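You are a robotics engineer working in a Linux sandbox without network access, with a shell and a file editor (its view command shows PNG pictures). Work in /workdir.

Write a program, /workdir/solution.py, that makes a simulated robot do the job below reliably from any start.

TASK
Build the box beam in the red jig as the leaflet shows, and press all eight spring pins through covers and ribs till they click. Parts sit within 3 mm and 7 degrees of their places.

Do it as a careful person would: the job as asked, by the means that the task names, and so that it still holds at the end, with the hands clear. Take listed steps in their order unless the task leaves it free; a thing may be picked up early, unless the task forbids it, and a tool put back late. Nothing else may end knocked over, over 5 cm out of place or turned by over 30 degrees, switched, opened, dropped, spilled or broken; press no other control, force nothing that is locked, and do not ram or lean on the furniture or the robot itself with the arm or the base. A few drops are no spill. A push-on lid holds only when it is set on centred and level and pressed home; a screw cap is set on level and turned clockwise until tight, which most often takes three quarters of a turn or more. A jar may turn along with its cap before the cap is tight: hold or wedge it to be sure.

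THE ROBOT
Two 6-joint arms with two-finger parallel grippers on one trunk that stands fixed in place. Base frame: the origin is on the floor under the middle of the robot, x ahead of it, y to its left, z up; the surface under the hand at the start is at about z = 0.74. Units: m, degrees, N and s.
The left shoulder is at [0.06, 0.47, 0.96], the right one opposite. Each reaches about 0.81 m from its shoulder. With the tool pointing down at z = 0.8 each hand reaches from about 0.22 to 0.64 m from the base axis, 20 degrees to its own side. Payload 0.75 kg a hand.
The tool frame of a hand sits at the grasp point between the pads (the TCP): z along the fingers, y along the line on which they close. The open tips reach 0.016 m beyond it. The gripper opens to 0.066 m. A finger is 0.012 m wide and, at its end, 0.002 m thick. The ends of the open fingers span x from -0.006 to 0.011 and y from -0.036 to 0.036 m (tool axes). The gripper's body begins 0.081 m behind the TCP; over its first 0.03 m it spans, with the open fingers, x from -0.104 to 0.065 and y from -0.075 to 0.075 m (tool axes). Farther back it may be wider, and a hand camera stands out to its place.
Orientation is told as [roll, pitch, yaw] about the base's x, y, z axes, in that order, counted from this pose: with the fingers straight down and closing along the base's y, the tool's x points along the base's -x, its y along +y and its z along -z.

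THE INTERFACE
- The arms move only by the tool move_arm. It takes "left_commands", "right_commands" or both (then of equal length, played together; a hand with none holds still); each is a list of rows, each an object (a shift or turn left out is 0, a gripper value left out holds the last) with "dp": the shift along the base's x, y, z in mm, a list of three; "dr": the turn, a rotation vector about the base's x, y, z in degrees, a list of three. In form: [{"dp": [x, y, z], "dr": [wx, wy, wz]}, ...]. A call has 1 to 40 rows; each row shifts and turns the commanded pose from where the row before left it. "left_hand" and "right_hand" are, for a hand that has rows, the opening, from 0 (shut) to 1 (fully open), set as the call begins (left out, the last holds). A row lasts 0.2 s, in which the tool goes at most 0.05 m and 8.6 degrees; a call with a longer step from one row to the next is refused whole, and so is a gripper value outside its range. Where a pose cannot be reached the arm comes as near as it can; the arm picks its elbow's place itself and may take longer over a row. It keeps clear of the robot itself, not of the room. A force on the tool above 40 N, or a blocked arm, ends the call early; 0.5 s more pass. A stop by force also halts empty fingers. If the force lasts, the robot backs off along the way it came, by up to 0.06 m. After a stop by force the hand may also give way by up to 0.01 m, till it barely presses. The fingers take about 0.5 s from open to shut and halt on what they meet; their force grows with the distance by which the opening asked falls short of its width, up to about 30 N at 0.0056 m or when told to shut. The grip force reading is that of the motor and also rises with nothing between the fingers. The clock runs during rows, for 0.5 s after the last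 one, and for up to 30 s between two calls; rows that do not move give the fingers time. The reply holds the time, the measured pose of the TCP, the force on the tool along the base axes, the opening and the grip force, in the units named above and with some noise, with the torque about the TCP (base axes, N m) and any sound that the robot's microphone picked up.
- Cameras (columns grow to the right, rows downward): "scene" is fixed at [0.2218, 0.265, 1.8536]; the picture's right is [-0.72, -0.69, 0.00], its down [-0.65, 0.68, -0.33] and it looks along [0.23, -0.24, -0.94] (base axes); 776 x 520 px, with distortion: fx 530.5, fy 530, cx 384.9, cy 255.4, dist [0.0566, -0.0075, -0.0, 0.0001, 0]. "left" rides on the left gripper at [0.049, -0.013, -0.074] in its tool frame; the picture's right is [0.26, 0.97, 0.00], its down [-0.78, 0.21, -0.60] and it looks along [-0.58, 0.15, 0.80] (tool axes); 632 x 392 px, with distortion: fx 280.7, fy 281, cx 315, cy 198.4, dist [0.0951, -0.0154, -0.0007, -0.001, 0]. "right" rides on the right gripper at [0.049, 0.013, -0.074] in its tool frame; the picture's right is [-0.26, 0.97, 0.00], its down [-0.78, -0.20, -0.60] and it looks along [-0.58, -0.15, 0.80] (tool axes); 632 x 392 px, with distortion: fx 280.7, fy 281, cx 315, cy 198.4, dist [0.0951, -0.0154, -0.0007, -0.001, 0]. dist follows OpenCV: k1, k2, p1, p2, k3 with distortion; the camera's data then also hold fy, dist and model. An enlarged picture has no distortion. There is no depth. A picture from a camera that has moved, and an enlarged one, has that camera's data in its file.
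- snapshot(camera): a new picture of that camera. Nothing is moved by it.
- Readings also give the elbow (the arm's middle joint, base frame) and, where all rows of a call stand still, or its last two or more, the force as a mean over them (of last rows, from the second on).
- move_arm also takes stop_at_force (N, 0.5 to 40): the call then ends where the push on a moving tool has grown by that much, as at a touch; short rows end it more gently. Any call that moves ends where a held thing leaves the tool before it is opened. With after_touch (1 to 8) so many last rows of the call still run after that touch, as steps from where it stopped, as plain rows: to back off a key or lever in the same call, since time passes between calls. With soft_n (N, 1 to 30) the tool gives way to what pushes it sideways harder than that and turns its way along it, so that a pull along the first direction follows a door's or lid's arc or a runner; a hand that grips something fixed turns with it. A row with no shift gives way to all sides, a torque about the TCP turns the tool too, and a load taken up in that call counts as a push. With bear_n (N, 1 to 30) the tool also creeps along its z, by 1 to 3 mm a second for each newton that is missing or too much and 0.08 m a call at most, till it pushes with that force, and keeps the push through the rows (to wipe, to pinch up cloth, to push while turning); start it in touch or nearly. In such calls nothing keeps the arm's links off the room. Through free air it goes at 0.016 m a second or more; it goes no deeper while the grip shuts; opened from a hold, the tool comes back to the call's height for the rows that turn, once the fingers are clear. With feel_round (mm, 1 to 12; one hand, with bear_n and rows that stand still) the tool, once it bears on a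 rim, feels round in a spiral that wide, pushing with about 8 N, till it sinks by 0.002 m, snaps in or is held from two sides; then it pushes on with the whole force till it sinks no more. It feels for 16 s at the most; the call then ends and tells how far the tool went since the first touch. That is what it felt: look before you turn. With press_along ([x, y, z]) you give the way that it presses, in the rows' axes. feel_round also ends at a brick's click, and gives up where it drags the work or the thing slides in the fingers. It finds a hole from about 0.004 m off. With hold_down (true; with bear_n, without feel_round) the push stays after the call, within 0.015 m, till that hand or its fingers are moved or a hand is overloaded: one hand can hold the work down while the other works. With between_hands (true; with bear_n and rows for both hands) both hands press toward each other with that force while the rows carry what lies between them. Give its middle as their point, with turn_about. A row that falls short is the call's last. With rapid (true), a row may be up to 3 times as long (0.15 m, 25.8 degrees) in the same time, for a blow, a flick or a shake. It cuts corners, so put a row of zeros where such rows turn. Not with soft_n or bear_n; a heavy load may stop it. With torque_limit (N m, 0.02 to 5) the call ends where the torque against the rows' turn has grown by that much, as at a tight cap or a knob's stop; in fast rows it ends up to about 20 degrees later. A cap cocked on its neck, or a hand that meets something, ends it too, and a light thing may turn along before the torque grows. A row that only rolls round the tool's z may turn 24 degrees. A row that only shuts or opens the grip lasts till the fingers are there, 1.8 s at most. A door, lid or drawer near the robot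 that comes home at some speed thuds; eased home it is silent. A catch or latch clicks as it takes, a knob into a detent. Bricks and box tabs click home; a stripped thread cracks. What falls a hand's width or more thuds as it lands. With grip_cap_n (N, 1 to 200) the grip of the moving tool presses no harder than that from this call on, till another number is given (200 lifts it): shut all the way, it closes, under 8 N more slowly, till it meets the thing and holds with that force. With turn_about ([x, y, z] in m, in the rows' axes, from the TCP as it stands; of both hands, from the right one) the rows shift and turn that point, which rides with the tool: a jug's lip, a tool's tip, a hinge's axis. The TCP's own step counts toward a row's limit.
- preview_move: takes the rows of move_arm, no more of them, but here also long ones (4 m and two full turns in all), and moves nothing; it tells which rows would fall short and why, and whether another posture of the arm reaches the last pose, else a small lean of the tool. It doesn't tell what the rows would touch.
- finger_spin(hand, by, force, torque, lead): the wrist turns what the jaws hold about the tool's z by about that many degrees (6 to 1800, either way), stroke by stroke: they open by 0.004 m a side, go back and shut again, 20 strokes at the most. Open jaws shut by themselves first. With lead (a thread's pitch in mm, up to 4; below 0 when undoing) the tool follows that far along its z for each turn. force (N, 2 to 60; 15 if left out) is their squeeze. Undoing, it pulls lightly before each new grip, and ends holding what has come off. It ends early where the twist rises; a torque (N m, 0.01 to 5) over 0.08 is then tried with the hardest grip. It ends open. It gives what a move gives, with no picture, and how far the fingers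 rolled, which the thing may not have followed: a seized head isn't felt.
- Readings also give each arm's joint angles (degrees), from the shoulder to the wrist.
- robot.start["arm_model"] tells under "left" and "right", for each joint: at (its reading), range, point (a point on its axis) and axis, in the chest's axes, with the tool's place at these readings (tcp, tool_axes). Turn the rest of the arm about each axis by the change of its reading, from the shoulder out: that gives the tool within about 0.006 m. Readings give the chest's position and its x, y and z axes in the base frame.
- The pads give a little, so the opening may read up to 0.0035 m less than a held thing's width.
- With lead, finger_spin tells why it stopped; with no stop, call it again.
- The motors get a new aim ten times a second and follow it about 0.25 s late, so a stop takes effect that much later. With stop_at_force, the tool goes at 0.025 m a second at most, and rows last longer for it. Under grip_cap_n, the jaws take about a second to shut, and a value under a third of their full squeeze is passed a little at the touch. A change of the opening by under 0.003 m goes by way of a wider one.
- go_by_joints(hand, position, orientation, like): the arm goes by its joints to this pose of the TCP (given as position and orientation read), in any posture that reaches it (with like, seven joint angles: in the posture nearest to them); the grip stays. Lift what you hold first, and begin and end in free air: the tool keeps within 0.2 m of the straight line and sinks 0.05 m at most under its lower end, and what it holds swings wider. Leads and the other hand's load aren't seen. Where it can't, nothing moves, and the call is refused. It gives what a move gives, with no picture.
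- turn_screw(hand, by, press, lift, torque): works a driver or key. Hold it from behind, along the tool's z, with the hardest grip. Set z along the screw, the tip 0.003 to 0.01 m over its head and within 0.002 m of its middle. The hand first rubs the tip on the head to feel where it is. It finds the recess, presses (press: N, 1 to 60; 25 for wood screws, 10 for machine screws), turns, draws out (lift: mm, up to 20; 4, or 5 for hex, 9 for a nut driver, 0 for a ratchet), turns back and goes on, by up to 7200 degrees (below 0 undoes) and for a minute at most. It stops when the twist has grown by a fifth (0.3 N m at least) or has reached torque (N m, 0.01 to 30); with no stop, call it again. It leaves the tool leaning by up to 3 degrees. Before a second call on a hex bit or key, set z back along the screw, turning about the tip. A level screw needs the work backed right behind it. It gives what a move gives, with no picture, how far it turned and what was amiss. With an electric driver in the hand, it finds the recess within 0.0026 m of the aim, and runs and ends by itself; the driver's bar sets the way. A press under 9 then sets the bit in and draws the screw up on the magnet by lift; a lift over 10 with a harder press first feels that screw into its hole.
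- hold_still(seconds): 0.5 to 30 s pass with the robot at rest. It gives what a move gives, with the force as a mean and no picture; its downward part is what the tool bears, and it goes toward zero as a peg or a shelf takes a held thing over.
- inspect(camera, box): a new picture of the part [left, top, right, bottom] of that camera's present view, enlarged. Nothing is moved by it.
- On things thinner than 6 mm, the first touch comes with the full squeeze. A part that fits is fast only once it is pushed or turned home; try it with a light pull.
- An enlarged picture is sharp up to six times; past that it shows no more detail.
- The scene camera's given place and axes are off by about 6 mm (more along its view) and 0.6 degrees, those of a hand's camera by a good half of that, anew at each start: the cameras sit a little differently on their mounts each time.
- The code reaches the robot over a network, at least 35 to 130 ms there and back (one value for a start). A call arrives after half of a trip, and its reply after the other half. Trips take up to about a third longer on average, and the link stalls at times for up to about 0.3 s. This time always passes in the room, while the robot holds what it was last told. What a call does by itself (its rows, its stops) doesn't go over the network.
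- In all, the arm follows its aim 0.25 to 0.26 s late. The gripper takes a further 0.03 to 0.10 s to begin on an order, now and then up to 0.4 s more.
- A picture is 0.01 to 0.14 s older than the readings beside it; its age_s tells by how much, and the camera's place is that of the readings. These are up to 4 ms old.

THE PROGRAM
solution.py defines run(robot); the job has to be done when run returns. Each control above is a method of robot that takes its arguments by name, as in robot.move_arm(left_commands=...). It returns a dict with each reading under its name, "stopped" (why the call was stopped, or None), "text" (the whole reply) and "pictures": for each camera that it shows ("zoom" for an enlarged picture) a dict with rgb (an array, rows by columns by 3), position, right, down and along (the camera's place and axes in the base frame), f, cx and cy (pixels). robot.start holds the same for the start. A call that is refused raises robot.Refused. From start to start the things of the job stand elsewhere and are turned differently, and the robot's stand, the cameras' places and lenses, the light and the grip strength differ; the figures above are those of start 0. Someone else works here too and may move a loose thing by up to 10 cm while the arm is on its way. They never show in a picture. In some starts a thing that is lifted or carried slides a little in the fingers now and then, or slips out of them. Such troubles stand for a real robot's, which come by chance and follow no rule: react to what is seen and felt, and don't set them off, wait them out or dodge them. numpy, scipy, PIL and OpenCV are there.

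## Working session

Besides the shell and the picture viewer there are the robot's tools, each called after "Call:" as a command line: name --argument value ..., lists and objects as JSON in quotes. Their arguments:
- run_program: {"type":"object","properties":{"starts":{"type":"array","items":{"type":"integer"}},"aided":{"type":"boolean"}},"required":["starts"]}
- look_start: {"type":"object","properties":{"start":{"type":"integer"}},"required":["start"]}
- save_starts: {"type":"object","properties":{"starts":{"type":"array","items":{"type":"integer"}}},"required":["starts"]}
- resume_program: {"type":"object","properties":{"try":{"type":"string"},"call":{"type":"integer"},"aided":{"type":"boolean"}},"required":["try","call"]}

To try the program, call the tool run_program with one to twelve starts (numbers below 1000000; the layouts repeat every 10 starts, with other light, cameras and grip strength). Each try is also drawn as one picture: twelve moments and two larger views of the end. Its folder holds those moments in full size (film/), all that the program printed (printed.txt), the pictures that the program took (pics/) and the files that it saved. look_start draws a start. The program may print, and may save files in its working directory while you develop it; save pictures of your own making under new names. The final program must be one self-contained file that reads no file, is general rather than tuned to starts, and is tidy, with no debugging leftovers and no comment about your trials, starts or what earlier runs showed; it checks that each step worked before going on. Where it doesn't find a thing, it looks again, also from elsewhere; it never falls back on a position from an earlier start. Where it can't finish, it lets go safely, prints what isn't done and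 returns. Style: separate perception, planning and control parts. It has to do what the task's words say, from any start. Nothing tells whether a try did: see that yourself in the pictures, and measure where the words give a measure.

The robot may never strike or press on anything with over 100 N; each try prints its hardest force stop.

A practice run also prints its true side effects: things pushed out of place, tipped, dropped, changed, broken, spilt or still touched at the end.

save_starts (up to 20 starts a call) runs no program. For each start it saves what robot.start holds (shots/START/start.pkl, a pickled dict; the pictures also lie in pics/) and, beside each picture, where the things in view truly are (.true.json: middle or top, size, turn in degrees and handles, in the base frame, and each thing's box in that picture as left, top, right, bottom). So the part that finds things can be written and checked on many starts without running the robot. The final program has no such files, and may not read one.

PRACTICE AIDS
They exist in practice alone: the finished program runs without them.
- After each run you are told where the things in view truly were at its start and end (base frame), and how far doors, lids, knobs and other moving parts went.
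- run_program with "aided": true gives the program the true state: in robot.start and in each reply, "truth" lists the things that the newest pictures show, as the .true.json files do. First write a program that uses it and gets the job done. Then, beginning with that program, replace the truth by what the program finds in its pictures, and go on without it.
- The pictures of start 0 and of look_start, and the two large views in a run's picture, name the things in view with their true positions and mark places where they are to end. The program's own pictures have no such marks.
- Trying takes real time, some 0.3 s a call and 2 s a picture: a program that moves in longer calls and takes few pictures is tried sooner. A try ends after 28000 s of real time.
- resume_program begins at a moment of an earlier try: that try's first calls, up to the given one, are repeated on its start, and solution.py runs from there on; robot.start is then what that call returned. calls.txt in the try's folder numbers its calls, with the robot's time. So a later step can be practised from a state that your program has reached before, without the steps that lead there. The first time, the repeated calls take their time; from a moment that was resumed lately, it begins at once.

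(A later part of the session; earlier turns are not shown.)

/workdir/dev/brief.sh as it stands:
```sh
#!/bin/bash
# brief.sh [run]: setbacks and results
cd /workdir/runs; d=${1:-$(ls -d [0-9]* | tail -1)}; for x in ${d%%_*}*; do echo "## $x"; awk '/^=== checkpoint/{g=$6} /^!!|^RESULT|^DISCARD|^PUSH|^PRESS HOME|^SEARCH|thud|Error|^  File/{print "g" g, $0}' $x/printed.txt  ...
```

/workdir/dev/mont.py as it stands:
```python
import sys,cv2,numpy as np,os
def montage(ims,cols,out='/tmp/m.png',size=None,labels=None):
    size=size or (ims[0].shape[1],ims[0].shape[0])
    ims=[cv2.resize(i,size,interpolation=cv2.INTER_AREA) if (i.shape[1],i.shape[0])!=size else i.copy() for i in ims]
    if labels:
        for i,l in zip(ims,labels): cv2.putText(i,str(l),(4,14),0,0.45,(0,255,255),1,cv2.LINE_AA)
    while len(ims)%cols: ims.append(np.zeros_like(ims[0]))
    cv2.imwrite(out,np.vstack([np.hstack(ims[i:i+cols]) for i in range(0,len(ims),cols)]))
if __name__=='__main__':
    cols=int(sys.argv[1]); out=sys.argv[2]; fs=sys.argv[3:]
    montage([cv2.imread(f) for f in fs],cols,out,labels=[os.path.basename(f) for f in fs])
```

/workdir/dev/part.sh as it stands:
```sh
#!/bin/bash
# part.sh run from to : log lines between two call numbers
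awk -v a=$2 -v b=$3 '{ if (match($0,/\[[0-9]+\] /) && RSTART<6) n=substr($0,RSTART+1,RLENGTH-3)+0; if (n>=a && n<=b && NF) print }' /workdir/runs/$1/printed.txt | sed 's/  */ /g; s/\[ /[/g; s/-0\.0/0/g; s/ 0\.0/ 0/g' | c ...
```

Call:
run_program --starts '[44,45,47,49]' --aided true

```text
start 44: the program ran to its end; ended at 1170 s after 544 calls; force stops 0; side effects: none; picture: runs/040_start44/film.png
truly, at the start (base frame, m): notched channel middle [0.363, -0.03, 0.763], turned -90.0 degrees; flanged rib middle [0.487, 0.373, 0.759], turned -161.0 degrees; flanged rib middle [0.58, 0.161, 0.759], turned -80.0 degrees; flanged rib middle [0.346, 0.185, 0.759], turned -153.0 degrees; flanged rib middle [0.415, 0.194, 0.759], turned -79.0 degrees; baffle plate middle [0.545, 0.28, 0.779], turned -90.0 degrees; baffle plate middle [0.545, 0.24, 0.779], turned -90.0 degrees; baffle plate middle [0.545, 0.2, 0.779], turned -90.0 degrees; hat cover middle [0.283, -0.149, 0.748], turned 80.0 degrees; hat cover middle [0.426, -0.259, 0.748], turned 163.0 degrees; spring pin middle [0.661, -0.401, 0.746], turned -98.0 degrees; spring pin middle [0.423, -0.065, 0.746], turned 170.0 degrees; spring pin middle [0.507, -0.406, 0.746], turned -90.0 degrees; spring pin middle [0.274, -0.403, 0.746], turned -152.0 degrees; spring pin middle [0.438, -0.118, 0.75], turned -63.0 degrees; spring pin middle [0.435, -0.177, 0.746], turned -3.0 degrees
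truly, at the end (base frame, m): notched channel middle [0.505, -0.04, 0.773], turned -90.0 degrees; flanged rib middle [0.504, 0.056, 0.771], turned -90.0 degrees; flanged rib middle [0.505, -0.134, 0.771], turned 90.0 degrees; flanged rib middle [0.504, -0.006, 0.771], turned 90.0 degrees; flanged rib middle [0.505, -0.073, 0.771], turned -90.0 degrees; baffle plate middle [0.505, -0.168, 0.785], turned 90.0 degrees; baffle plate middle [0.505, -0.04, 0.785], turned 90.0 degrees; baffle plate middle [0.505, 0.088, 0.785], turned -90.0 degrees; hat cover middle [0.346, 0.025, 0.748], turned -179.0 degrees; hat cover middle [0.426, -0.259, 0.748], turned 163.0 degrees; spring pin middle [0.661, -0.401, 0.746], turned -98.0 degrees; spring pin middle [0.423, -0.065, 0.746], turned 170.0 degrees; spring pin middle [0.507, -0.406, 0.746], turned -90.0 degrees; spring pin middle [0.274, -0.403, 0.746], turned -152.0 degrees; spring pin middle [0.438, -0.118, 0.75], turned -63.0 degrees; spring pin middle [0.435, -0.177, 0.746], turned -3.0 degrees

start 45: the program ran to its end; ended at 1904 s after 926 calls; force stops 0; side effects: none; picture: runs/040_start45/film.png
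truly, at the start (base frame, m): notched channel middle [0.378, -0.001, 0.763], turned 94.0 degrees; flanged rib middle [0.364, 0.207, 0.759], turned -17.0 degrees; flanged rib middle [0.375, 0.382, 0.759], turned 89.0 degrees; flanged rib middle [0.458, 0.429, 0.759], turned -146.0 degrees; flanged rib middle [0.666, 0.227, 0.759], turned -126.0 degrees; baffle plate middle [0.545, 0.38, 0.779], turned -90.0 degrees; baffle plate middle [0.545, 0.34, 0.779], turned -90.0 degrees; baffle plate middle [0.545, 0.3, 0.779], turned -90.0 degrees; hat cover middle [0.36, -0.292, 0.748], turned 118.0 degrees; hat cover middle [0.493, -0.366, 0.748], turned -8.0 degrees; spring pin middle [0.627, -0.06, 0.746], turned -172.0 degrees; spring pin middle [0.625, 0.085, 0.746], turned -41.0 degrees; spring pin middle [0.27, 0.052, 0.746], turned 42.0 degrees; spring pin middle [0.407, -0.194, 0.746], turned 87.0 degrees; spring pin middle [0.673, -0.129, 0.746], turned 168.0 degrees; spring pin middle [0.442, -0.119, 0.746], turned -159.0 degrees
truly, at the end (base frame, m): notched channel middle [0.505, 0.06, 0.773], turned 90.0 degrees; flanged rib middle [0.505, -0.036, 0.771], turned 90.0 degrees; flanged rib middle [0.505, 0.027, 0.771], turned -90.0 degrees; baffle plate middle [0.504, -0.068, 0.785], turned 90.0 degrees; baffle plate middle [0.505, 0.06, 0.785], turned -90.0 degrees; baffle plate middle [0.505, 0.187, 0.785], turned 90.0 degrees; hat cover middle [0.505, 0.124, 0.798], turned 90.0 degrees; hat cover middle [0.505, -0.004, 0.798], turned -90.0 degrees; spring pin middle [0.488, 0.025, 0.803], turned -39.0 degrees; spring pin middle [0.521, 0.154, 0.803], turned 140.0 degrees; spring pin middle [0.521, 0.093, 0.803], turned 89.0 degrees; spring pin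 middle [0.488, 0.093, 0.803], turned 108.0 degrees; spring pin middle [0.488, -0.035, 0.803], turned 92.0 degrees; spring pin middle [0.521, 0.026, 0.803], turned 93.0 degrees; spring pin middle [0.488, 0.154, 0.803], turned 99.0 degrees; spring pin middle [0.521, -0.035, 0.803], turned 92.0 degrees

start 47: the program ran to its end; ended at 1380 s after 650 calls; force stops 0; side effects: none; picture: runs/040_start47/film.png
truly, at the start (base frame, m): notched channel middle [0.375, -0.029, 0.763], turned -98.0 degrees; flanged rib middle [0.527, 0.137, 0.759], turned 7.0 degrees; flanged rib middle [0.565, 0.305, 0.759], turned -76.0 degrees; flanged rib middle [0.511, 0.253, 0.759], turned -78.0 degrees; flanged rib middle [0.431, 0.302, 0.759], turned -103.0 degrees; baffle plate middle [0.595, 0.23, 0.779], turned -90.0 degrees; baffle plate middle [0.595, 0.19, 0.779], turned -90.0 degrees; baffle plate middle [0.595, 0.15, 0.779], turned -90.0 degrees; hat cover middle [0.382, -0.383, 0.748], turned -84.0 degrees; hat cover middle [0.457, -0.34, 0.748], turned -86.0 degrees; spring pin middle [0.366, -0.258, 0.746], turned 22.0 degrees; spring pin middle [0.479, -0.065, 0.749], turned -92.0 degrees; spring pin middle [0.319, -0.203, 0.746], turned 7.0 degrees; spring pin middle [0.529, -0.278, 0.746], turned -114.0 degrees; spring pin middle [0.627, -0.214, 0.748], turned -85.0 degrees; spring pin middle [0.78, -0.43, 0.746], turned 29.0 degrees
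truly, at the end (base frame, m): notched channel middle [0.555, -0.09, 0.773], turned -90.0 degrees; flanged rib middle [0.555, -0.185, 0.771], turned 90.0 degrees; flanged rib middle [0.555, -0.057, 0.771], turned 90.0 degrees; flanged rib middle [0.555, 0.005, 0.771], turned -90.0 degrees; flanged rib middle [0.554, -0.123, 0.771], turned -89.0 degrees; baffle plate middle [0.554, -0.218, 0.785], turned 90.0 degrees; baffle plate middle [0.555, -0.091, 0.785], turned 90.0 degrees; baffle plate middle [0.555, 0.038, 0.785], turned -90.0 degrees; hat cover middle [0.408, -0.394, 0.748], turned 180.0 degrees; hat cover middle [0.554, -0.026, 0.798], turned 90.0 degrees; spring pin middle [0.366, -0.258, 0.746], turned 22.0 degrees; spring pin middle [0.479, -0.065, 0.749], turned -92.0 degrees; spring pin middle [0.319, -0.203, 0.746], turned 7.0 degrees; spring pin middle [0.529, -0.278, 0.746], turned -114.0 degrees; spring pin middle [0.627, -0.214, 0.748], turned -85.0 degrees; spring pin middle [0.77, -0.437, 0.746], turned -141.0 degrees

start 49: the program ran to its end; ended at 1740 s after 793 calls; force stops 0; side effects: none; picture: runs/040_start49/film.png
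truly, at the start (base frame, m): notched channel middle [0.43, 0.003, 0.763], turned -91.0 degrees; flanged rib middle [0.335, 0.25, 0.759], turned 172.0 degrees; flanged rib middle [0.551, 0.401, 0.759], turned 100.0 degrees; flanged rib middle [0.708, 0.134, 0.759], turned -164.0 degrees; flanged rib middle [0.438, 0.419, 0.759], turned 165.0 degrees; baffle plate middle [0.595, 0.33, 0.779], turned -90.0 degrees; baffle plate middle [0.595, 0.29, 0.779], turned -90.0 degrees; baffle plate middle [0.595, 0.25, 0.779], turned -90.0 degrees; hat cover middle [0.328, -0.219, 0.748], turned -91.0 degrees; hat cover middle [0.438, -0.237, 0.748], turned 113.0 degrees; spring pin middle [0.65, -0.228, 0.746], turned 49.0 degrees; spring pin middle [0.679, -0.443, 0.746], turned -152.0 degrees; spring pin middle [0.356, -0.377, 0.746], turned -179.0 degrees; spring pin middle [0.648, -0.061, 0.746], turned 153.0 degrees; spring pin middle [0.432, -0.395, 0.746], turned -77.0 degrees; spring pin middle [0.346, 0.046, 0.746], turned -84.0 degrees
truly, at the end (base frame, m): notched channel middle [0.555, 0.01, 0.773], turned -90.0 degrees; flanged rib middle [0.555, -0.023, 0.771], turned -90.0 degrees; flanged rib middle [0.555, -0.085, 0.771], turned 90.0 degrees; flanged rib middle [0.554, 0.043, 0.771], turned 90.0 degrees; baffle plate middle [0.555, -0.118, 0.785], turned 90.0 degrees; baffle plate middle [0.555, 0.01, 0.785], turned -90.0 degrees; baffle plate middle [0.554, 0.138, 0.785], turned -90.0 degrees; hat cover middle [0.554, 0.074, 0.798], turned -90.0 degrees; hat cover middle [0.554, -0.054, 0.798], turned -90.0 degrees; spring pin middle [0.538, -0.084, 0.803], turned 121.0 degrees; spring pin middle [0.538, 0.044, 0.803], turned 114.0 degrees; spring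 pin middle [0.571, 0.044, 0.803], turned 108.0 degrees; spring pin middle [0.571, 0.104, 0.803], turned 108.0 degrees; spring pin middle [0.538, 0.104, 0.803], turned 68.0 degrees; spring pin middle [0.571, -0.024, 0.803], turned 123.0 degrees; spring pin middle [0.571, -0.084, 0.803], turned 95.0 degrees
```

```bash
cd /workdir; dev/brief.sh
```

```text
## 040_start44
g SEARCH ['pin']
g8) !! [387] the cover doesn't get past the near wall, 12 mm short
g8) !! [408] the cover doesn't get past the near wall, 12 mm short
g8) !! [423] the cover doesn't get past the near wall, 14 mm short
g8) !! [447] the cover doesn't get down on the ribs, 6 mm short
g8) !! [468] the cover doesn't get past the near wall, 13 mm short
g8) !! [492] the cover doesn't get down on the ribs, 6 mm short
g8) !! [510] the cover doesn't get down on the ribs, 6 mm short
g8) !! [532] the cover doesn't get past the near wall, 9 mm short
g8) DISCARD cover
g8) RESULT 8 calls 544 real 823
## 040_start45
g15) !! [622] the fingers shut to 20 mm on the pin
g15) !! [674] the pin has slid in the fingers
g16) !! [753] the fingers shut to 19 mm on the pin
g17) PUSH pin [631. -64. 747.] by right t43L way [-34. -19. 0.]
g17) PUSH pin [632. -65. 746.] by right t37H way [-26. -2. 0.]
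g17) !! [860] the fingers don't get down beside the pin, 13 mm short
g18) RESULT 18 calls 926 real 1546
## 040_start47
g0) PUSH pin [785. -427. 746.] by right t49L way [-23. -12. 0.]
g0) PUSH pin [784. -429. 746.] by right t49L way [-23. -12. 0.]
g4) !! [253] the rib is held up, 13 mm short
g7) !! [403] the baffle is held up, 13 mm short
g9) !! [484] the cover doesn't get past the near wall, 9 mm short
g9) !! [505] the cover doesn't get past the near wall, 12 mm short
g9) !! [525] the cover doesn't get down on the ribs, 9 mm short
g9) !! [552] the cover doesn't get down on the ribs, 7 mm short
g9) !! [569] the cover doesn't get down on the ribs, 8 mm short
g9) !! [592] the cover doesn't get down on the ribs, 9 mm short
g9) !! [610] the cover doesn't get down on the ribs, 6 mm short
g9) !! [634] the cover doesn't get down on the ribs, 7 mm short
g9) DISCARD cover
g9) RESULT 9 calls 650 real 1002
## 040_start49
g5) !! [268] the baffle is held up, 14 mm short
g7) !! [365] the baffle is held up, 14 mm short
g11) !! [509] the fingers shut to 23 mm on the pin
g18) RESULT 18 calls 793 real 1331
```

```bash
cd /workdir; cat /tmp/bs.py; python3 /tmp/bs.py cover 040
```

```text
import sys,re,glob
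what=sys.argv[1]
for p in sorted(glob.glob('/workdir/runs/%s*/printed.txt'%sys.argv[2])):
    L=open(p).read().splitlines(); out=None
    for l in L:
        if l.startswith('BUILD IN '+what): out=p.split('/')[-2][4:]+' '+re.sub(r'\s+',' ',l[9+len(what):]).replace('by ',''); continue
        if out is None: continue
        m=re.search(r'step h(\S+) (\[.*?\])',l)
        if m: out+=' %s%s'%(m.group(1),m.group(2))
        if 'look_across' in l: out+=' X'+re.search(r' d (\[\S+ \S+)',l).group(1)+']'
        if 'press' in l: out+=' P'
        if l.startswith('!!') or 'grip' in l: print(out,l[:60] if l.startswith('!!') else ''); out=None
start44  [64. 0. 40.] left t43L bend 51 45[1.0 0.2 44.4] 41[0.3 -0.5 41.0] 34[-2.1 -0.4 30.6] 28[-1.6 0.3 26.2] 26[-1.3 1.8 24.8] 18[1.3 -0.8 19.2] 10[1.8 -1.7 12.0] !! [387] the cover doesn't get past the near wall, 12 mm sho
start44  [64. 0. 40.] left t42L bend 51 X[-0.6 1.1] 45[-0.2 0.0 43.2] 41[-0.2 -0.0 41.2] 34[0.1 -1.0 34.5] 28[1.1 -0.9 30.1] 26[-1.4 -1.0 24.8] 18[-0.2 -0.0 17.6] 10[2.3 -1.3 12.4] !! [408] the cover doesn't get past the near wall, 12 mm sho
start44  [64. 0. 40.] left t42L bend 51 45[-0.9 0.3 45.3] 41[0.1 -0.2 41.8] 34[0.4 -0.3 33.9] 28[2.6 -1.2 29.5] 26[0.2 1.5 21.5] 18[-1.2 -0.6 17.0] 10[3.5 -0.4 13.9] !! [423] the cover doesn't get past the near wall, 14 mm sho
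start44  [64. 0. 40.] left t42L bend 51 X[-1.0 1.0] 45[-0.3 -0.1 45.6] 41[0.5 0.1 41.6] 34[-1.2 0.5 31.4] 28[0.0 0.1 26.0] 26[0.1 0.7 24.1] 18[1.9 -0.3 18.6] 10[2.5 0.0 10.3] 6[1.0 -0.6 7.6] 4[5.0 -0.1 7.0] 2[4.7 1.6 5.9] !! [447] the cover doesn't get down on the ribs, 6 mm short
start44  [64. 0. 40.] left t42L bend 51 45[0.1 0.5 44.6] 41[-1.7 -0.2 37.3] 45[-0.1 -2.5 45.3] 41[-1.2 -1.4 41.6] 45[1.2 1.7 43.4] 41[-0.6 0.5 39.8] 34[-0.3 2.5 32.2] 28[0.3 1.2 28.6] 26[-0.4 0.5 26.4] 18[1.2 -0.3 19.7] 10[2.5 -0.9 12.8] !! [468] the cover doesn't get past the near wall, 13 mm sho
start44  [64. 0. 40.] left t42L bend 51 X[-0.5 1.2] 45[-0.7 -0.0 43.6] 41[-0.2 0.9 40.5] 34[1.0 -0.5 34.3] 28[1.1 -1.6 29.9] 26[0.0 1.2 25.1] 18[-0.2 -0.3 19.0] 10[0.9 1.3 9.3] 6[1.4 -0.5 7.4] 4[5.3 0.7 6.3] 2[5.2 1.6 5.7] !! [492] the cover doesn't get down on the ribs, 6 mm short
start44  [64. 0. 40.] left t42L bend 51 45[-0.2 0.2 44.4] 41[0.5 0.4 41.2] 34[-1.2 0.4 32.5] 28[-0.3 -0.4 27.9] 26[-0.4 0.1 26.6] 18[0.5 -0.9 18.4] 10[0.2 -0.2 8.5] 6[1.4 -0.3 7.3] 4[5.1 -0.3 5.8] 2[5.0 -0.2 6.2] !! [510] the cover doesn't get down on the ribs, 6 mm short
start44  [64. 0. 40.] left t42L bend 49 X[-0.2 0.6] 45[0.1 -0.2 45.3] 41[0.2 -0.2 42.1] 34[1.0 -1.6 35.0] 28[1.6 0.2 28.2] 26[-0.2 0.6 24.8] 18[1.1 -0.0 17.3] 10[0.6 0.0 9.9] 6[0.9 -1.3 8.5] !! [532] the cover doesn't get past the near wall, 9 mm shor
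start45  [64. 0. 40.] left t15H bend 54 45[0.4 0.3 44.3] 41[0.2 0.6 42.3] 34[0.4 -0.1 33.7] 28[-0.3 -0.3 27.3] 26[-0.5 0.1 25.4] 18[1.0 -0.7 20.6] 10[0.8 -0.3 11.6] 6[-0.7 -0.4 5.8] 4[2.3 -0.3 6.6] 2[2.3 -0.4 4.3] 
start45  [-64. 0. 40.] right t32H bend 40 45[0.4 -0.2 44.7] 41[-0.3 -0.7 40.4] 34[-0.1 -0.4 34.2] 28[0.2 0.3 26.7] 26[-0.8 -0.1 24.9] 18[0.5 -0.7 17.9] 10[0.4 -0.2 10.1] 6[0.1 0.5 6.9] 4[3.0 -0.8 4.6] 2[2.9 -0.9 3.6] 
start47  [64. 0. 40.] right t47L bend 33 45[0.1 -0.2 45.4] 41[0.7 0.3 41.6] 34[-1.2 0.8 32.9] 28[-0.6 1.1 29.0] 26[-0.3 -0.3 24.1] 18[-1.2 0.0 18.9] 10[-2.3 1.8 7.5] 6[-2.9 1.9 6.5] 4[2.4 0.3 7.2] 2[3.3 0.5 4.1] 
start47  [-64. 0. 40.] right t32H bend 54 45[-0.7 -0.1 42.7] 41[0.3 0.2 41.4] 34[0.7 0.2 36.4] 28[0.2 0.3 28.8] 26[-0.1 -0.5 26.1] 18[0.7 -0.2 20.3] 10[-0.4 -0.3 10.1] 6[0.3 0.3 8.9] !! [484] the cover doesn't get past the near wall, 9 mm shor
start47  [-64. 0. 40.] right t32H bend 56 X[1.5 -1.2] 45[0.3 -0.7 45.4] 41[-0.7 0.5 38.6] 34[-0.1 0.6 34.7] 28[0.2 0.3 27.6] 26[-1.7 -1.1 24.5] 18[0.4 0.8 18.7] 10[1.2 0.4 12.0] !! [505] the cover doesn't get past the near wall, 12 mm sho
start47  [-64. 0. 40.] right t33H bend 56 45[0.1 -1.3 44.6] 41[0.3 -1.5 38.5] 45[0.1 1.2 46.1] 41[-0.9 0.3 41.0] 34[-1.3 0.2 32.0] 28[-1.4 -1.0 27.3] 26[0.2 1.4 25.0] 18[-0.2 -0.1 18.7] 10[-1.0 1.2 9.6] 6[0.3 -0.4 5.9] 4[2.3 1.4 9.2] !! [525] the cover doesn't get down on the ribs, 9 mm short
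start47  [-64. 0. 40.] right t32H bend 56 X[1.8 -1.2] 45[-0.1 -0.6 45.8] 41[1.5 -0.1 42.9] 45[-0.1 -0.1 43.1] 41[0.8 0.4 40.9] 34[1.0 1.5 34.4] 28[-0.2 0.7 28.6] 26[-2.6 -0.2 25.0] 18[-0.6 -1.6 18.6] 10[-2.3 0.1 9.0] 6[0.1 -0.8 6.2] 4[0.5 0.5 7.3] 2[0.8 1.1 6.9] !! [552] the cover doesn't get down on the ribs, 7 mm short
start47  [-64. 0. 40.] right t33H bend 57 45[-0.3 1.2 45.6] 41[-0.1 -0.1 41.5] 34[1.0 -0.1 35.6] 28[-0.5 0.1 27.4] 26[-1.3 -0.6 25.0] 18[-1.1 -1.1 17.6] 10[-1.3 -0.0 8.9] 6[-1.7 0.1 6.9] 4[-0.1 -0.3 8.4] !! [569] the cover doesn't get down on the ribs, 8 mm short
start47  [-64. 0. 40.] right t33H bend 57 X[1.8 -1.4] 45[1.1 -0.7 43.0] 41[0.1 -0.1 40.3] 34[0.6 0.0 36.7] 28[0.2 0.6 27.4] 26[-1.3 -1.3 24.0] 18[-0.3 0.4 18.2] 10[-0.1 0.8 10.2] 6[-0.9 0.7 6.0] 4[1.4 0.3 8.6] !! [592] the cover doesn't get down on the ribs, 9 mm short
start47  [-64. 0. 40.] right t33H bend 57 45[-2.7 0.0 41.0] 41[0.9 0.3 40.7] 34[0.8 1.1 34.0] 28[-1.4 -0.4 26.6] 26[-1.3 -0.3 26.5] 18[-0.7 -0.6 16.6] 10[1.0 0.1 10.8] 6[-1.6 0.3 4.0] 4[3.0 0.3 5.6] 2[2.9 0.2 6.0] !! [610] the cover doesn't get down on the ribs, 6 mm short
start47  [-64. 0. 40.] right t33H bend 57 X[1.9 -1.5] 45[0.2 0.7 45.3] 41[-0.6 -0.3 40.6] 34[0.6 0.0 35.6] 28[-0.1 -0.4 27.0] 26[-0.5 -0.6 26.3] 18[-0.9 0.2 20.1] 10[-0.2 0.2 9.9] 6[-0.8 0.2 5.8] 4[3.1 -0.6 5.1] 2[2.3 0.0 6.9] !! [634] the cover doesn't get down on the ribs, 7 mm short
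start49  [64. 0. 40.] left t47L bend 49 45[-0.5 -0.2 44.8] 41[0.5 -0.8 40.8] 34[-0.3 0.3 32.8] 28[0.5 -0.0 29.3] 26[-0.8 0.9 25.6] 18[-0.4 0.7 16.9] 10[0.7 -0.6 9.3] 6[0.5 -0.2 6.7] 4[3.1 1.1 6.5] 2[3.6 0.1 3.7] 
start49  [-64. 0. 40.] right t47L bend 46 45[-0.9 0.7 44.7] 41[-0.7 0.2 40.7] 34[0.2 -0.5 33.0] 28[-0.2 -0.2 27.7] 26[-0.5 -0.5 25.6] 18[0.4 0.2 18.3] 10[-2.2 -0.2 7.3] 6[-0.7 0.1 6.1] 4[3.0 -0.8 6.5] 2[3.0 -0.5 5.4] 
```

```bash
cd /workdir; dev/part.sh 040_start44 362 425 150 | grep -v 'glide\|grip [1-9]'
```

```text
 [362] look_at [509. -175. 785.] from [-70. -160. 148.]
 [362] seen_place 0.57/0.51 n362 d [0.5 0.6 0.5 0 0 -0.1]
 [362] set #0 0.59/0.54 0.60/0.53 d [0.0 0.2 -0.2 0.1 -0.1 -0.1] TRUE[3.8 -6.8 -0.2]
=== checkpoint call 362 (goal 8) t=860 cpu=42
PICK cover [287. -154. 748.] by left t42L o35 w15 sk[0 0] cost 0.1 final True
 [366] resting_fit 0.58/0.56 n261 d [0.3 -1.0 -0.4 0 -0.2 -0.1] TRUE[4.7 -6.1 0.1]
 [368] step h4 [1.5 -0.3 4.2] rot 0.4
 [369] step h0 [2.9 -1.1 0.8] rot 0.5
 [370] grip 0 -> 15.5 force 25.1
 [372] hold #0 0.54/0.44 0.53/0.41 d [0 -0.6 0.6 0.3 0.8 -0.2] TRUE[4.7 -5.7 -0.5]
BUILD IN cover [64. 0. 40.] by left t42L bend 51
 [374] hold #1 0.29/0.23 0.58/0.50 d [0.1 -0.3 -6.3 0.1 0 -0.1] TRUE[6.9 -7.3 -1.0]
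BUILD IN cover [64. 0. 40.] by left t43L bend 51
 [376] hold #0 0.57/0.50 0.57/0.50 d [0 -0.1 0.1 -0.1 0 0] TRUE[6.7 -7.2 -0.7]
 [376] seen_place 0.64/0.29 n22 d [-0.2 0 0 0 0 0]
 [378] step h45 [1.0 0.2 44.4] rot 0.6
 [379] step h41 [0.3 -0.5 41.0] rot 0.6
 [380] hold #0 0.56/0.47 0.56/0.47 d [-0.1 0 0.1 0 0 -0.1] TRUE[6.9 -6.5 -0.9]
 [380] seen_place 0.67/0.50 n66 d [0.4 0.2 0 0 0.2 -0.1]
 [381] step h34 [-2.1 -0.4 30.6] rot 0.1
 [382] step h28 [-1.6 0.3 26.2] rot 0.2
 [383] step h26 [-1.3 1.8 24.8] rot 0.2
 [384] step h18 [1.3 -0.8 19.2] rot 0.4
 [386] hold #0 0.57/0.45 0.57/0.45 d [0.0 0.1 0.1 0 0.1 0.1] TRUE[6.4 -7.5 -0.5]
 [386] seen_place 0.59/0.36 n117 d [0.5 0.7 -0.3 -0.1 0.3 -0.2]
 [387] step h10 [1.8 -1.7 12.0] rot 1.5
!! [387] the cover doesn't get past the near wall, 12 mm short
the cover doesn't get past the near wall, 12 mm short
 [389] hold #0 0.54/0.46 0.54/0.46 d [0 0 -0.1 0.1 0 0] TRUE[6.5 -7.5 -0.2]
BUILD IN cover [64. 0. 40.] by left t42L bend 51
 [391] hold #0 0.58/0.50 0.58/0.50 d [0.1 0 -0.1 0.1 0 0] TRUE[6.4 -6.6 -0.4]
 [391] seen_place 0.68/0.29 n22 d [0 0 0 0 0 0]
 [394] seen_place 0.48/0.46 n359 d [0.4 0 0 -0.1 0.1 0]
 [397] look_across 0.63/0.61 n541 d [-0.6 1.1 -0.9 -0.1 0.3 0.2] TRUE[6.7 -6.5 -0.5]
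 [399] step h45 [-0.2 0 43.2] rot 0.6
 [400] step h41 [-0.2 0 41.2] rot 0.7
 [401] hold #0 0.55/0.47 0.56/0.47 d [-0.1 -0.1 0.1 -0.1 0 -0.1] TRUE[6.8 -7.1 -0.8]
 [401] seen_place 0.70/0.52 n66 d [0.2 0.1 -0.1 0 0.1 0]
 [402] step h34 [0.1 -1.0 34.5] rot 0.7
 [403] step h28 [1.1 -0.9 30.1] rot 0.2
 [404] step h26 [-1.4 -1.0 24.8] rot 0.4
 [405] step h18 [-0.2 0 17.6] rot 0.4
 [407] hold #0 0.58/0.43 0.57/0.45 d [0 -0.2 0 0.1 -0.7 0.4] TRUE[6.0 -6.8 -0.8]
 [407] seen_place 0.55/0.11 n105 d [0.8 0.1 -0.3 0 0.2 -0.2]
 [408] step h10 [2.3 -1.3 12.4] rot 2.0
!! [408] the cover doesn't get past the near wall, 12 mm short
the cover doesn't get past the near wall, 12 mm short
 [410] hold #0 0.55/0.47 0.55/0.47 d [0 0.3 0 -0.1 0.6 -0.4] TRUE[6.9 -6.7 -0.5]
BUILD IN cover [64. 0. 40.] by left t42L bend 51
 [412] hold #0 0.58/0.52 0.58/0.52 d [0.1 -0.1 -0.1 0 0 0] TRUE[6.7 -6.8 -1.0]
 [412] seen_place 0.67/0.56 n22 d [-0.3 0.1 -0.1 0 0 0]
 [414] step h45 [-0.9 0.3 45.3] rot 0.4
 [415] step h41 [0.1 -0.2 41.8] rot 0.5
 [416] hold #0 0.56/0.47 0.56/0.47 d [-0.1 0 0.1 0 0.1 0] TRUE[6.1 -6.7 -0.4]
 [416] seen_place 0.72/0.55 n65 d [0.2 0.1 -0.2 0 0.1 -0.1]
 [417] step h34 [0.4 -0.3 33.9] rot 0.6
 [418] step h28 [2.6 -1.2 29.5] rot 0.3
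 [419] step h26 [0.2 1.5 21.5] rot 0.2
 [420] step h18 [-1.2 -0.6 17.0] rot 0.2
 [422] hold #0 0.57/0.48 0.58/0.40 d [-0.1 0.2 0.1 0 0.1 0] TRUE[6.2 -6.6 -0.5]
 [422] seen_place 0.56/0.20 n100 d [0.5 0 0 0 0.2 -0.2]
 [423] step h10 [3.5 -0.4 13.9] rot 1.5
!! [423] the cover doesn't get past the near wall, 14 mm short
the cover doesn't get past the near wall, 14 mm short
 [425] hold #0 0.53/0.47 0.53/0.47 d [0.1 -0.1 -0.1 0 0 0] TRUE[6.3 -7.0 -0.6]
BUILD IN cover [64. 0. 40.] by left t42L bend 51
```

```bash
cd /workdir; cat /tmp/mv.py; python3 /tmp/mv.py 040_start44 381 388; python3 /tmp/mv.py 040_start44 417 424;  python3 /tmp/mv.py 040_start44 438 448; ls runs/040_start44/v4[0-4]*; python3 dev/mont.py 1 /tmp/m.jpg runs/040_start44/v422.jpg runs/040_start44/v397.jpg
```

```text
import sys,pickle,numpy as np
np.set_printoptions(precision=1,suppress=True,linewidth=170)
f=open('/workdir/runs/%s/moves.pkl'%sys.argv[1],'rb'); a,b=int(sys.argv[2]),int(sys.argv[3])
while True:
    try: m=pickle.load(f)
    except EOFError: break
    if a<=m['n']<=b: print(m['n'],m['side'][0],m['who'],'cmd',m['commands'][-1][:3,3],'F',m['F'],'lag',m['aim']-m['q'],'q',m['q'])
381 l nudge cmd [498.3  22.7 851.4] F [-9.5  7.4  1.8] lag [-0.1 -0.6 -0.9  0.2 -0.2  0.1] q [ 38.2  47.6  64.5  32.7  48.5 -74.2]
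382 l nudge cmd [499.6  23.  847.4] F [-9.3  8.   2.1] lag [-0.1 -0.5 -1.1  0.1 -0.2  0. ] q [ 38.1  48.   64.6  33.   48.3 -74.5]
383 l nudge cmd [498.5  17.8 846.4] F [-10.8   7.8   2.2] lag [ 0.2 -0.3 -1.6 -0.2  0.1  0.6] q [ 38.3  48.4  64.1  32.9  48.  -74.2]
384 l nudge cmd [500.1  15.8 840. ] F [-9.5  8.3  1.9] lag [ 0.2 -0.4 -1.2 -0.1 -0.1  0.3] q [ 38.4  49.7  62.9  32.9  48.  -74.1]
385 l sweep cmd [499.1  18.9 849.1] F [ 13.2 -10.6  -6.6] lag [-0.2 -2.4 -0.1  1.1 -0.2 -0.7] q [ 37.1  49.3  66.9  42.3  45.2 -83.8]
387 l nudge cmd [498.5  20.8 830.8] F [ 3.9 -2.6  1.2] lag [-0.2 -0.8 -0.1  0.8 -0.1 -0.5] q [ 37.   49.2  68.   44.5  43.5 -86.6]
388 l sweep cmd [503.3  20.5 894.6] F [10.6 -7.4 -6.9] lag [-0.1 -2.4 -0.7 -0.2 -0.   0.4] q [ 36.9  45.2  66.6  40.4  47.3 -80.9]
417 l nudge cmd [500.   20.5 854.4] F [-9.7  8.5  1.7] lag [ 0.1 -0.4 -1.1  0.4 -0.2  0.1] q [ 38.1  48.   62.8  31.8  50.1 -73.3]
418 l nudge cmd [497.6  21.6 845.4] F [ 1.9 -0.8  2.8] lag [ 0.2 -0.7  0.1  0.4 -0.5 -0. ] q [ 38.   48.5  63.1  32.5  48.8 -74.3]
419 l nudge cmd [494.9  19.8 838.8] F [ 2.6 -0.6  2.9] lag [ 0.2 -0.7 -0.1  0.3 -0.3  0. ] q [ 38.3  48.9  64.   33.   47.7 -74.8]
420 l nudge cmd [497.   16.4 837.9] F [-11.5  10.    1.8] lag [ 0.1 -0.4 -1.3 -0.1  0.3  0.4] q [ 38.6  49.5  63.6  33.   47.5 -74.5]
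421 l sweep cmd [500.4  18.8 850.4] F [ 6.1 -5.6 -5. ] lag [-0.  -2.2 -0.   0.7 -0.2 -0.1] q [ 36.8  49.2  66.7  42.9  45.3 -84.6]
423 l nudge cmd [496.   18.6 830.2] F [ 3.5 -2.2  2.1] lag [ 0.3 -0.9  0.5  0.9 -0.9 -0.3] q [ 36.8  49.1  68.1  44.9  43.6 -87.2]
424 l sweep cmd [501.1  16.1 898.3] F [ 1.4 -2.1 -9.2] lag [ 0.2 -2.7 -0.4  0.4 -0.5 -0.1] q [ 36.9  45.4  66.   40.3  48.  -80.8]
438 l nudge cmd [498.4  19.9 854.1] F [-10.3   9.1   1.1] lag [ 0.1 -0.5 -1.1  0.5 -0.2 -0.4] q [ 38.2  47.9  63.3  31.8  49.6 -72.7]
439 l nudge cmd [501.4  21.7 849.6] F [-10.7   8.7   1.9] lag [-0.1 -0.6 -1.   0.5 -0.2 -0.4] q [ 38.1  48.7  62.8  32.   49.5 -73.3]
440 l nudge cmd [499.4  16.8 847.3] F [-11.3   8.7   2.1] lag [ 0.1 -0.7 -0.9  0.3 -0.3 -0.1] q [ 38.4  49.3  62.2  32.   49.4 -73. ]
441 l nudge cmd [497.4  17.1 836.3] F [-0.1 -0.1  2.7] lag [ 0.2 -0.6 -0.1  0.5 -0.4 -0.4] q [ 38.5  49.7  62.6  32.6  48.  -73.8]
442 l sweep cmd [500.8  18.5 851.1] F [13.7 -9.1 -6.9] lag [-0.1 -2.4  0.1  0.7 -0.3 -0.4] q [ 36.9  49.5  66.2  42.7  45.7 -84.2]
444 l nudge cmd [497.   17.3 835.3] F [ 5.9 -3.6 -0.9] lag [ 0.2 -1.3 -0.2  0.5 -0.1 -0. ] q [ 36.9  49.3  67.9  44.5  43.6 -86.6]
445 l nudge cmd [494.4  17.5 828.2] F [ 4.2 -2.3  0.7] lag [ 0.2 -1.   0.1  0.7 -0.3 -0.3] q [ 37.1  49.3  68.6  45.2  42.8 -87.4]
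446 l nudge cmd [491.1  15.  842.4] F [13.5 -8.9 -7.2] lag [ 0.4 -2.4  0.1  0.5 -0.1  0.1] q [ 37.3  49.1  68.7  44.2  43.4 -86. ]
447 l nudge cmd [487.   14.8 838. ] F [ 15.2 -10.5  -5.5] lag [ 0.7 -2.1 -0.   0.3  0.2  0.9] q [ 37.3  48.6  70.1  45.2  42.1 -87.6]
448 l sweep cmd [491.3  14.  890.8] F [ 1.7 -1.  -8.4] lag [ 0.2 -2.4 -1.   0.3 -0.1 -0.1] q [ 37.8  44.5  68.9  40.5  46.  -81.4]
runs/040_start44/v401.jpg
runs/040_start44/v407.jpg
runs/040_start44/v410.jpg
runs/040_start44/v412.jpg
runs/040_start44/v416.jpg
runs/040_start44/v422.jpg
runs/040_start44/v425.jpg
runs/040_start44/v427.jpg
runs/040_start44/v430.jpg
runs/040_start44/v433.jpg
runs/040_start44/v437.jpg
runs/040_start44/v443.jpg
runs/040_start44/v449.jpg
```

View /tmp/m.jpg

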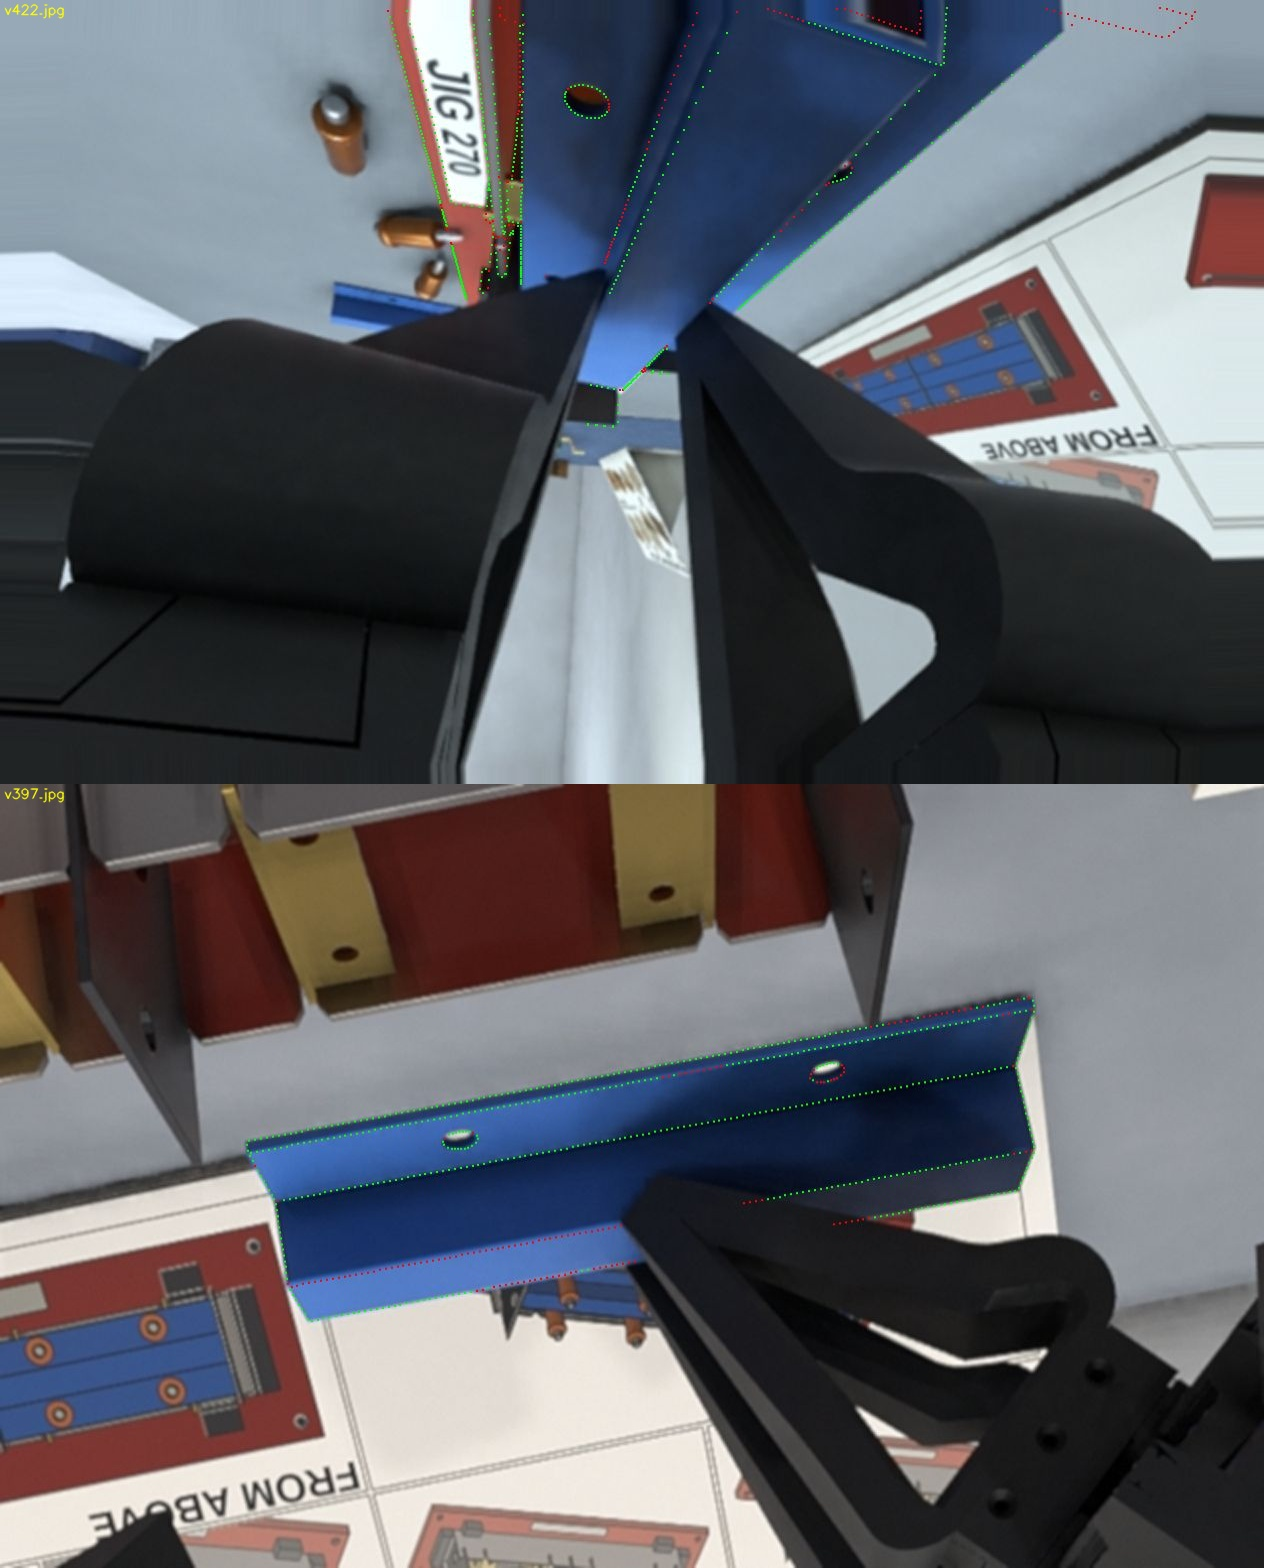

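```bash
cd /workdir; python3 /tmp/bs.py baffle 040 | cut -c1-330; python3 /tmp/bs.py rib 040 | cut -c1-260
```

```text
start44  [128. 0. 2.] left t24L bend 55 X[-0.4 0.2] 51[0.1 0.5 48.5] 47[-0.0 0.9 47.6] 36[-0.5 1.1 35.6] 19[-0.8 0.9 17.5] 7[-1.0 0.6 6.5] 0[0.5 -0.1 0.2] 
start44  [0. 0. 2.] right t52L bend 65 X[-1.4 -1.2] 51[-0.7 0.3 50.7] 47[0.4 0.8 47.9] 36[0.9 -0.2 37.7] 19[-0.2 -1.1 17.8] 7[-0.0 -0.4 7.0] 0[0.1 -0.6 1.2] 
start44  [-128. 0. 2.] right t52L bend 96 X[-1.1 -1.3] 51[0.6 -1.3 50.6] 47[2.1 1.1 49.3] 51[-0.1 1.3 50.5] 47[0.1 1.7 46.9] 51[-0.2 0.3 50.6] 47[0.2 0.1 47.5] 36[-0.8 0.2 36.4] 19[0.4 -3.1 16.5] 7[0.6 -0.1 8.2] 0[0.5 -0.2 0.3] 
start45  [128. 0. 2.] left t1H bend 58 X[0.7 2.0] 51[-0.7 0.9 49.1] 47[0.4 0.2 46.6] 36[-0.3 -1.2 36.8] 19[-0.4 0.5 18.3] 7[-1.0 -1.1 7.1] 0[-0.8 -1.4 0.2] 
start45  [0. 0. 2.] left t24L bend 47 X[-0.7 0.3] 51[-0.8 1.8 49.1] 47[0.5 0.6 46.9] 36[0.5 -0.6 35.0] 19[0.1 0.4 18.4] 7[-0.8 0.4 4.0] 0[-0.2 0.3 0.6] 
start45  [-128. 0. 2.] right t53L bend 73 X[-0.7 -0.4] 51[-0.6 -0.6 50.2] 47[0.1 0.8 47.8] 36[0.4 0.5 36.1] 19[0.4 0.6 20.4] 7[0.4 -0.6 6.7] 0[0.4 -0.7 0.1] 
start47  [128. 0. 2.] left t42H bend 44 X[0.9 -0.5] 51[-0.9 0.3 48.6] 47[-1.0 0.3 46.1] 36[0.0 -1.2 36.8] 19[-0.8 -0.7 18.0] 7[0.2 0.6 7.1] 0[0.3 0.7 -0.1] 
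start47  [0. 0. 2.] right t52H bend 69 X[-1.9 -2.6] 51[0.1 -1.8 50.4] 47[0.8 -1.1 47.1] 51[-0.4 0.1 51.2] 47[0.8 -0.2 45.3] 36[0.1 -0.3 37.0] 19[-0.1 0.5 17.5] 7[-0.0 0.5 6.5] 0[0.7 1.2 0.9] 
start47  [-128. 0. 2.] right t52H bend 95 X[0.5 -2.4] 51[1.1 1.0 52.1] 47[0.8 0.5 47.0] 36[-0.1 0.8 36.1] 19[-0.3 -2.6 18.4] 7[1.1 -0.9 14.5] P P P !! [403] the baffle is held up, 13 mm short
start47  [-128. 0. 2.] right t52H bend 95 X[2.0 -2.0] 51[-2.1 -0.9 50.2] 47[-0.9 0.1 47.6] 36[1.4 0.7 36.3] 19[2.3 2.5 26.4] P 7[0.1 0.5 6.8] 0[0.9 1.2 0.6] 
start49  [128. 0. 2.] left t25L bend 58 X[-0.5 0.2] 51[0.1 0.5 49.9] 47[-0.3 0.6 46.7] 36[0.0 0.4 36.3] 19[2.0 -1.6 26.5] P P 7[1.6 0.3 14.3] P P P !! [268] the baffle is held up, 14 mm short
start49  [128. 0. 2.] left t24L bend 58 X[-1.0 0.3] 51[-0.5 1.3 50.3] 47[-0.4 1.1 46.8] 51[0.7 -0.3 51.5] 47[-0.2 0.4 47.0] 36[-0.9 0.4 34.8] 19[-0.2 -0.0 19.1] 7[-0.5 0.2 6.6] 0[-0.7 -0.2 0.1] 
start49  [0. 0. 2.] left t41H bend 38 X[-0.8 1.2] 51[-0.5 -0.2 49.7] 47[0.1 0.0 47.5] 36[0.4 0.3 35.5] 19[-1.2 0.7 16.7] 7[-0.9 0.6 7.0] 0[0.1 -0.6 0.2] 
start49  [-128. 0. 2.] right t52L bend 77 X[-3.9 -2.0] 51[-0.3 -1.6 50.4] 47[-0.4 0.1 46.3] 36[-0.0 0.3 38.3] 19[0.2 1.4 19.3] 7[1.8 3.2 14.2] P P P !! [365] the baffle is held up, 14 mm short
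start49  [-128. 0. 2.] right t52L bend 77 X[-4.4 -2.0] 51[-0.4 0.3 52.6] 47[0.6 0.6 46.6] 36[0.3 -0.1 35.6] 19[0.2 -0.7 19.0] 7[0.1 -0.9 6.0] 0[0.7 -0.9 -0.2] 
start44  [33. 0. 2.] left t37H bend 31 51[0.4 -0.3 51.4] 47[-1.7 -1.3 47.9] 51[1.0 -0.3 51.2] 47[1.1 -0.0 46.6] 51[-0.4 -0.2 50.2] 47[1.5 0.2 49.3] 51[-0.1 0.0 53.5] 47[-1.2 0.4 46.1] 36[1.0 -1.3 37.0] 19[0.4 -0.7 19.3] 7[0.3 -1.5 11.9] P 0[0.7 -1.2 0.5] 
start44  [95. 0. 2.] left t32L bend 52 51[0.1 0.3 51.0] 47[0.3 -0.1 47.7] 36[-1.2 0.1 35.2] 19[-0.5 0.5 19.7] 7[0.2 0.1 9.2] 0[1.5 -0.6 8.4] P P 
start44  [-33. 0. 2.] right t25L bend 57 51[-0.8 -0.8 49.6] 47[-0.6 -1.1 46.5] 51[2.0 0.7 51.4] 47[-0.5 -0.1 46.3] 36[-0.9 0.0 34.4] 19[-0.4 -2.0 17.3] 7[0.6 -0.3 8.2] 0[0.0 -0.3 2.0] 
start44  [-95. 0. 2.] right t14L bend 61 51[-0.6 -0.5 50.0] 47[-0.3 -0.4 47.7] 36[-0.6 -0.5 35.5] 19[-0.3 -1.8 17.9] 7[-0.1 -0.4 6.8] 0[-0.2 -0.7 -0.1] 
start45  [33. 0. 2.] left t25L bend 60 51[0.9 1.1 49.6] 47[0.1 0.9 47.0] 36[-0.2 -0.3 34.8] 19[0.1 -0.9 18.9] 7[0.6 0.0 8.0] 0[-0.0 0.1 0.0] 
start45  [95. 0. 2.] left t16H bend 67 51[-0.1 0.8 49.7] 47[-0.1 0.8 46.8] 36[-0.8 -1.7 35.3] 19[-0.4 -1.7 18.9] 7[-0.4 -2.2 6.5] 0[-0.5 -2.3 0.9] 
start45  [-33. 0. 2.] left t31L bend 43 51[0.4 0.2 50.2] 47[-0.3 0.7 46.6] 36[-0.5 0.5 35.6] 19[0.0 -0.8 19.8] 7[0.0 -0.1 5.9] 0[0.1 -0.1 0.5] 
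start45  [-95. 0. 2.] right t32L bend 47 51[-0.1 -0.1 50.9] 47[-2.0 -0.6 44.6] 51[0.5 -1.4 48.7] 47[0.3 -1.1 47.5] 51[-0.7 -0.6 48.1] 47[0.1 0.5 47.6] 36[0.1 0.2 35.6] 19[-0.1 0.5 19.3] 7[-0.3 -0.0 6.1] 0[-0.3 -0.4 1.6] 
start47  [33. 0. 2.] right t42L bend 48 51[-0.0 0.2 50.4] 47[0.3 0.3 48.1] 36[1.3 0.7 39.9] P 19[-0.1 -3.2 15.9] 7[-0.4 0.4 7.7] 0[-0.3 0.5 1.0] 
start47  [95. 0. 2.] left t47L bend 27 51[-1.7 1.7 45.9] 47[-0.1 0.4 46.3] 36[0.7 -2.0 36.7] 19[0.3 -0.8 16.6] 7[-0.1 0.6 2.4] 0[0.8 -0.2 1.1] 
start47  [-33. 0. 2.] right t25L bend 55 51[-0.1 1.1 51.0] 47[0.2 1.7 46.0] 51[-0.3 -0.7 51.5] 47[-0.5 0.5 45.3] 36[-0.1 0.8 37.2] 19[0.4 -0.3 18.4] 7[-0.3 0.2 7.2] 0[-0.1 0.0 -0.2] 
start47  [-95. 0. 2.] right t15L bend 56 51[-1.8 -1.7 49.4] 47[-0.9 -1.1 46.8] 51[0.6 0.9 51.4] 47[-0.4 0.4 45.7] 36[-1.4 -0.2 35.1] 19[-0.2 -3.0 16.8] 7[1.4 -1.8 13.7] P P P !! [253] the rib is held up, 13 mm short
start47  [-95. 0. 2.] right t14L bend 54 X[0.8 -1.2] 51[0.7 -0.7 52.3] 47[1.3 0.3 49.0] 51[-0.7 -0.5 50.9] 47[0.6 0.3 47.9] 36[-0.7 0.2 35.8] 19[-0.5 -2.3 17.4] 7[-1.1 0.3 7.7] 0[-0.4 0.5 0.5] 
start49  [33. 0. 2.] left t42L bend 45 51[-1.1 0.4 50.4] 47[-0.7 0.9 48.0] 51[0.6 0.1 50.6] 47[0.1 0.4 46.2] 36[0.4 1.8 35.0] 19[0.6 -0.5 20.3] 7[0.5 -0.4 8.4] 0[0.3 -0.5 0.0] 
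start49  [95. 0. 2.] left t32L bend 57 51[-0.9 0.1 51.1] 47[0.3 -0.3 47.8] 36[0.1 -0.3 35.5] 19[0.5 -0.3 18.3] 7[0.0 -0.3 7.6] 0[0.6 -0.5 0.1] 
start49  [-33. 0. 2.] right t42L bend 36 51[0.3 -0.4 51.3] 47[0.0 -0.1 47.3] 36[0.4 0.5 36.5] 19[-0.1 0.4 18.9] 7[0.1 -0.5 8.1] 0[0.3 0.0 0.3] 
start49  [-95. 0. 2.] right t25L bend 44 51[-0.2 0.8 50.9] 47[0.4 -0.3 46.9] 36[0.6 -1.0 36.1] 19[-0.2 -1.2 18.6] 7[-0.8 -0.3 6.3] 0[-0.0 -0.2 0.2] 
```

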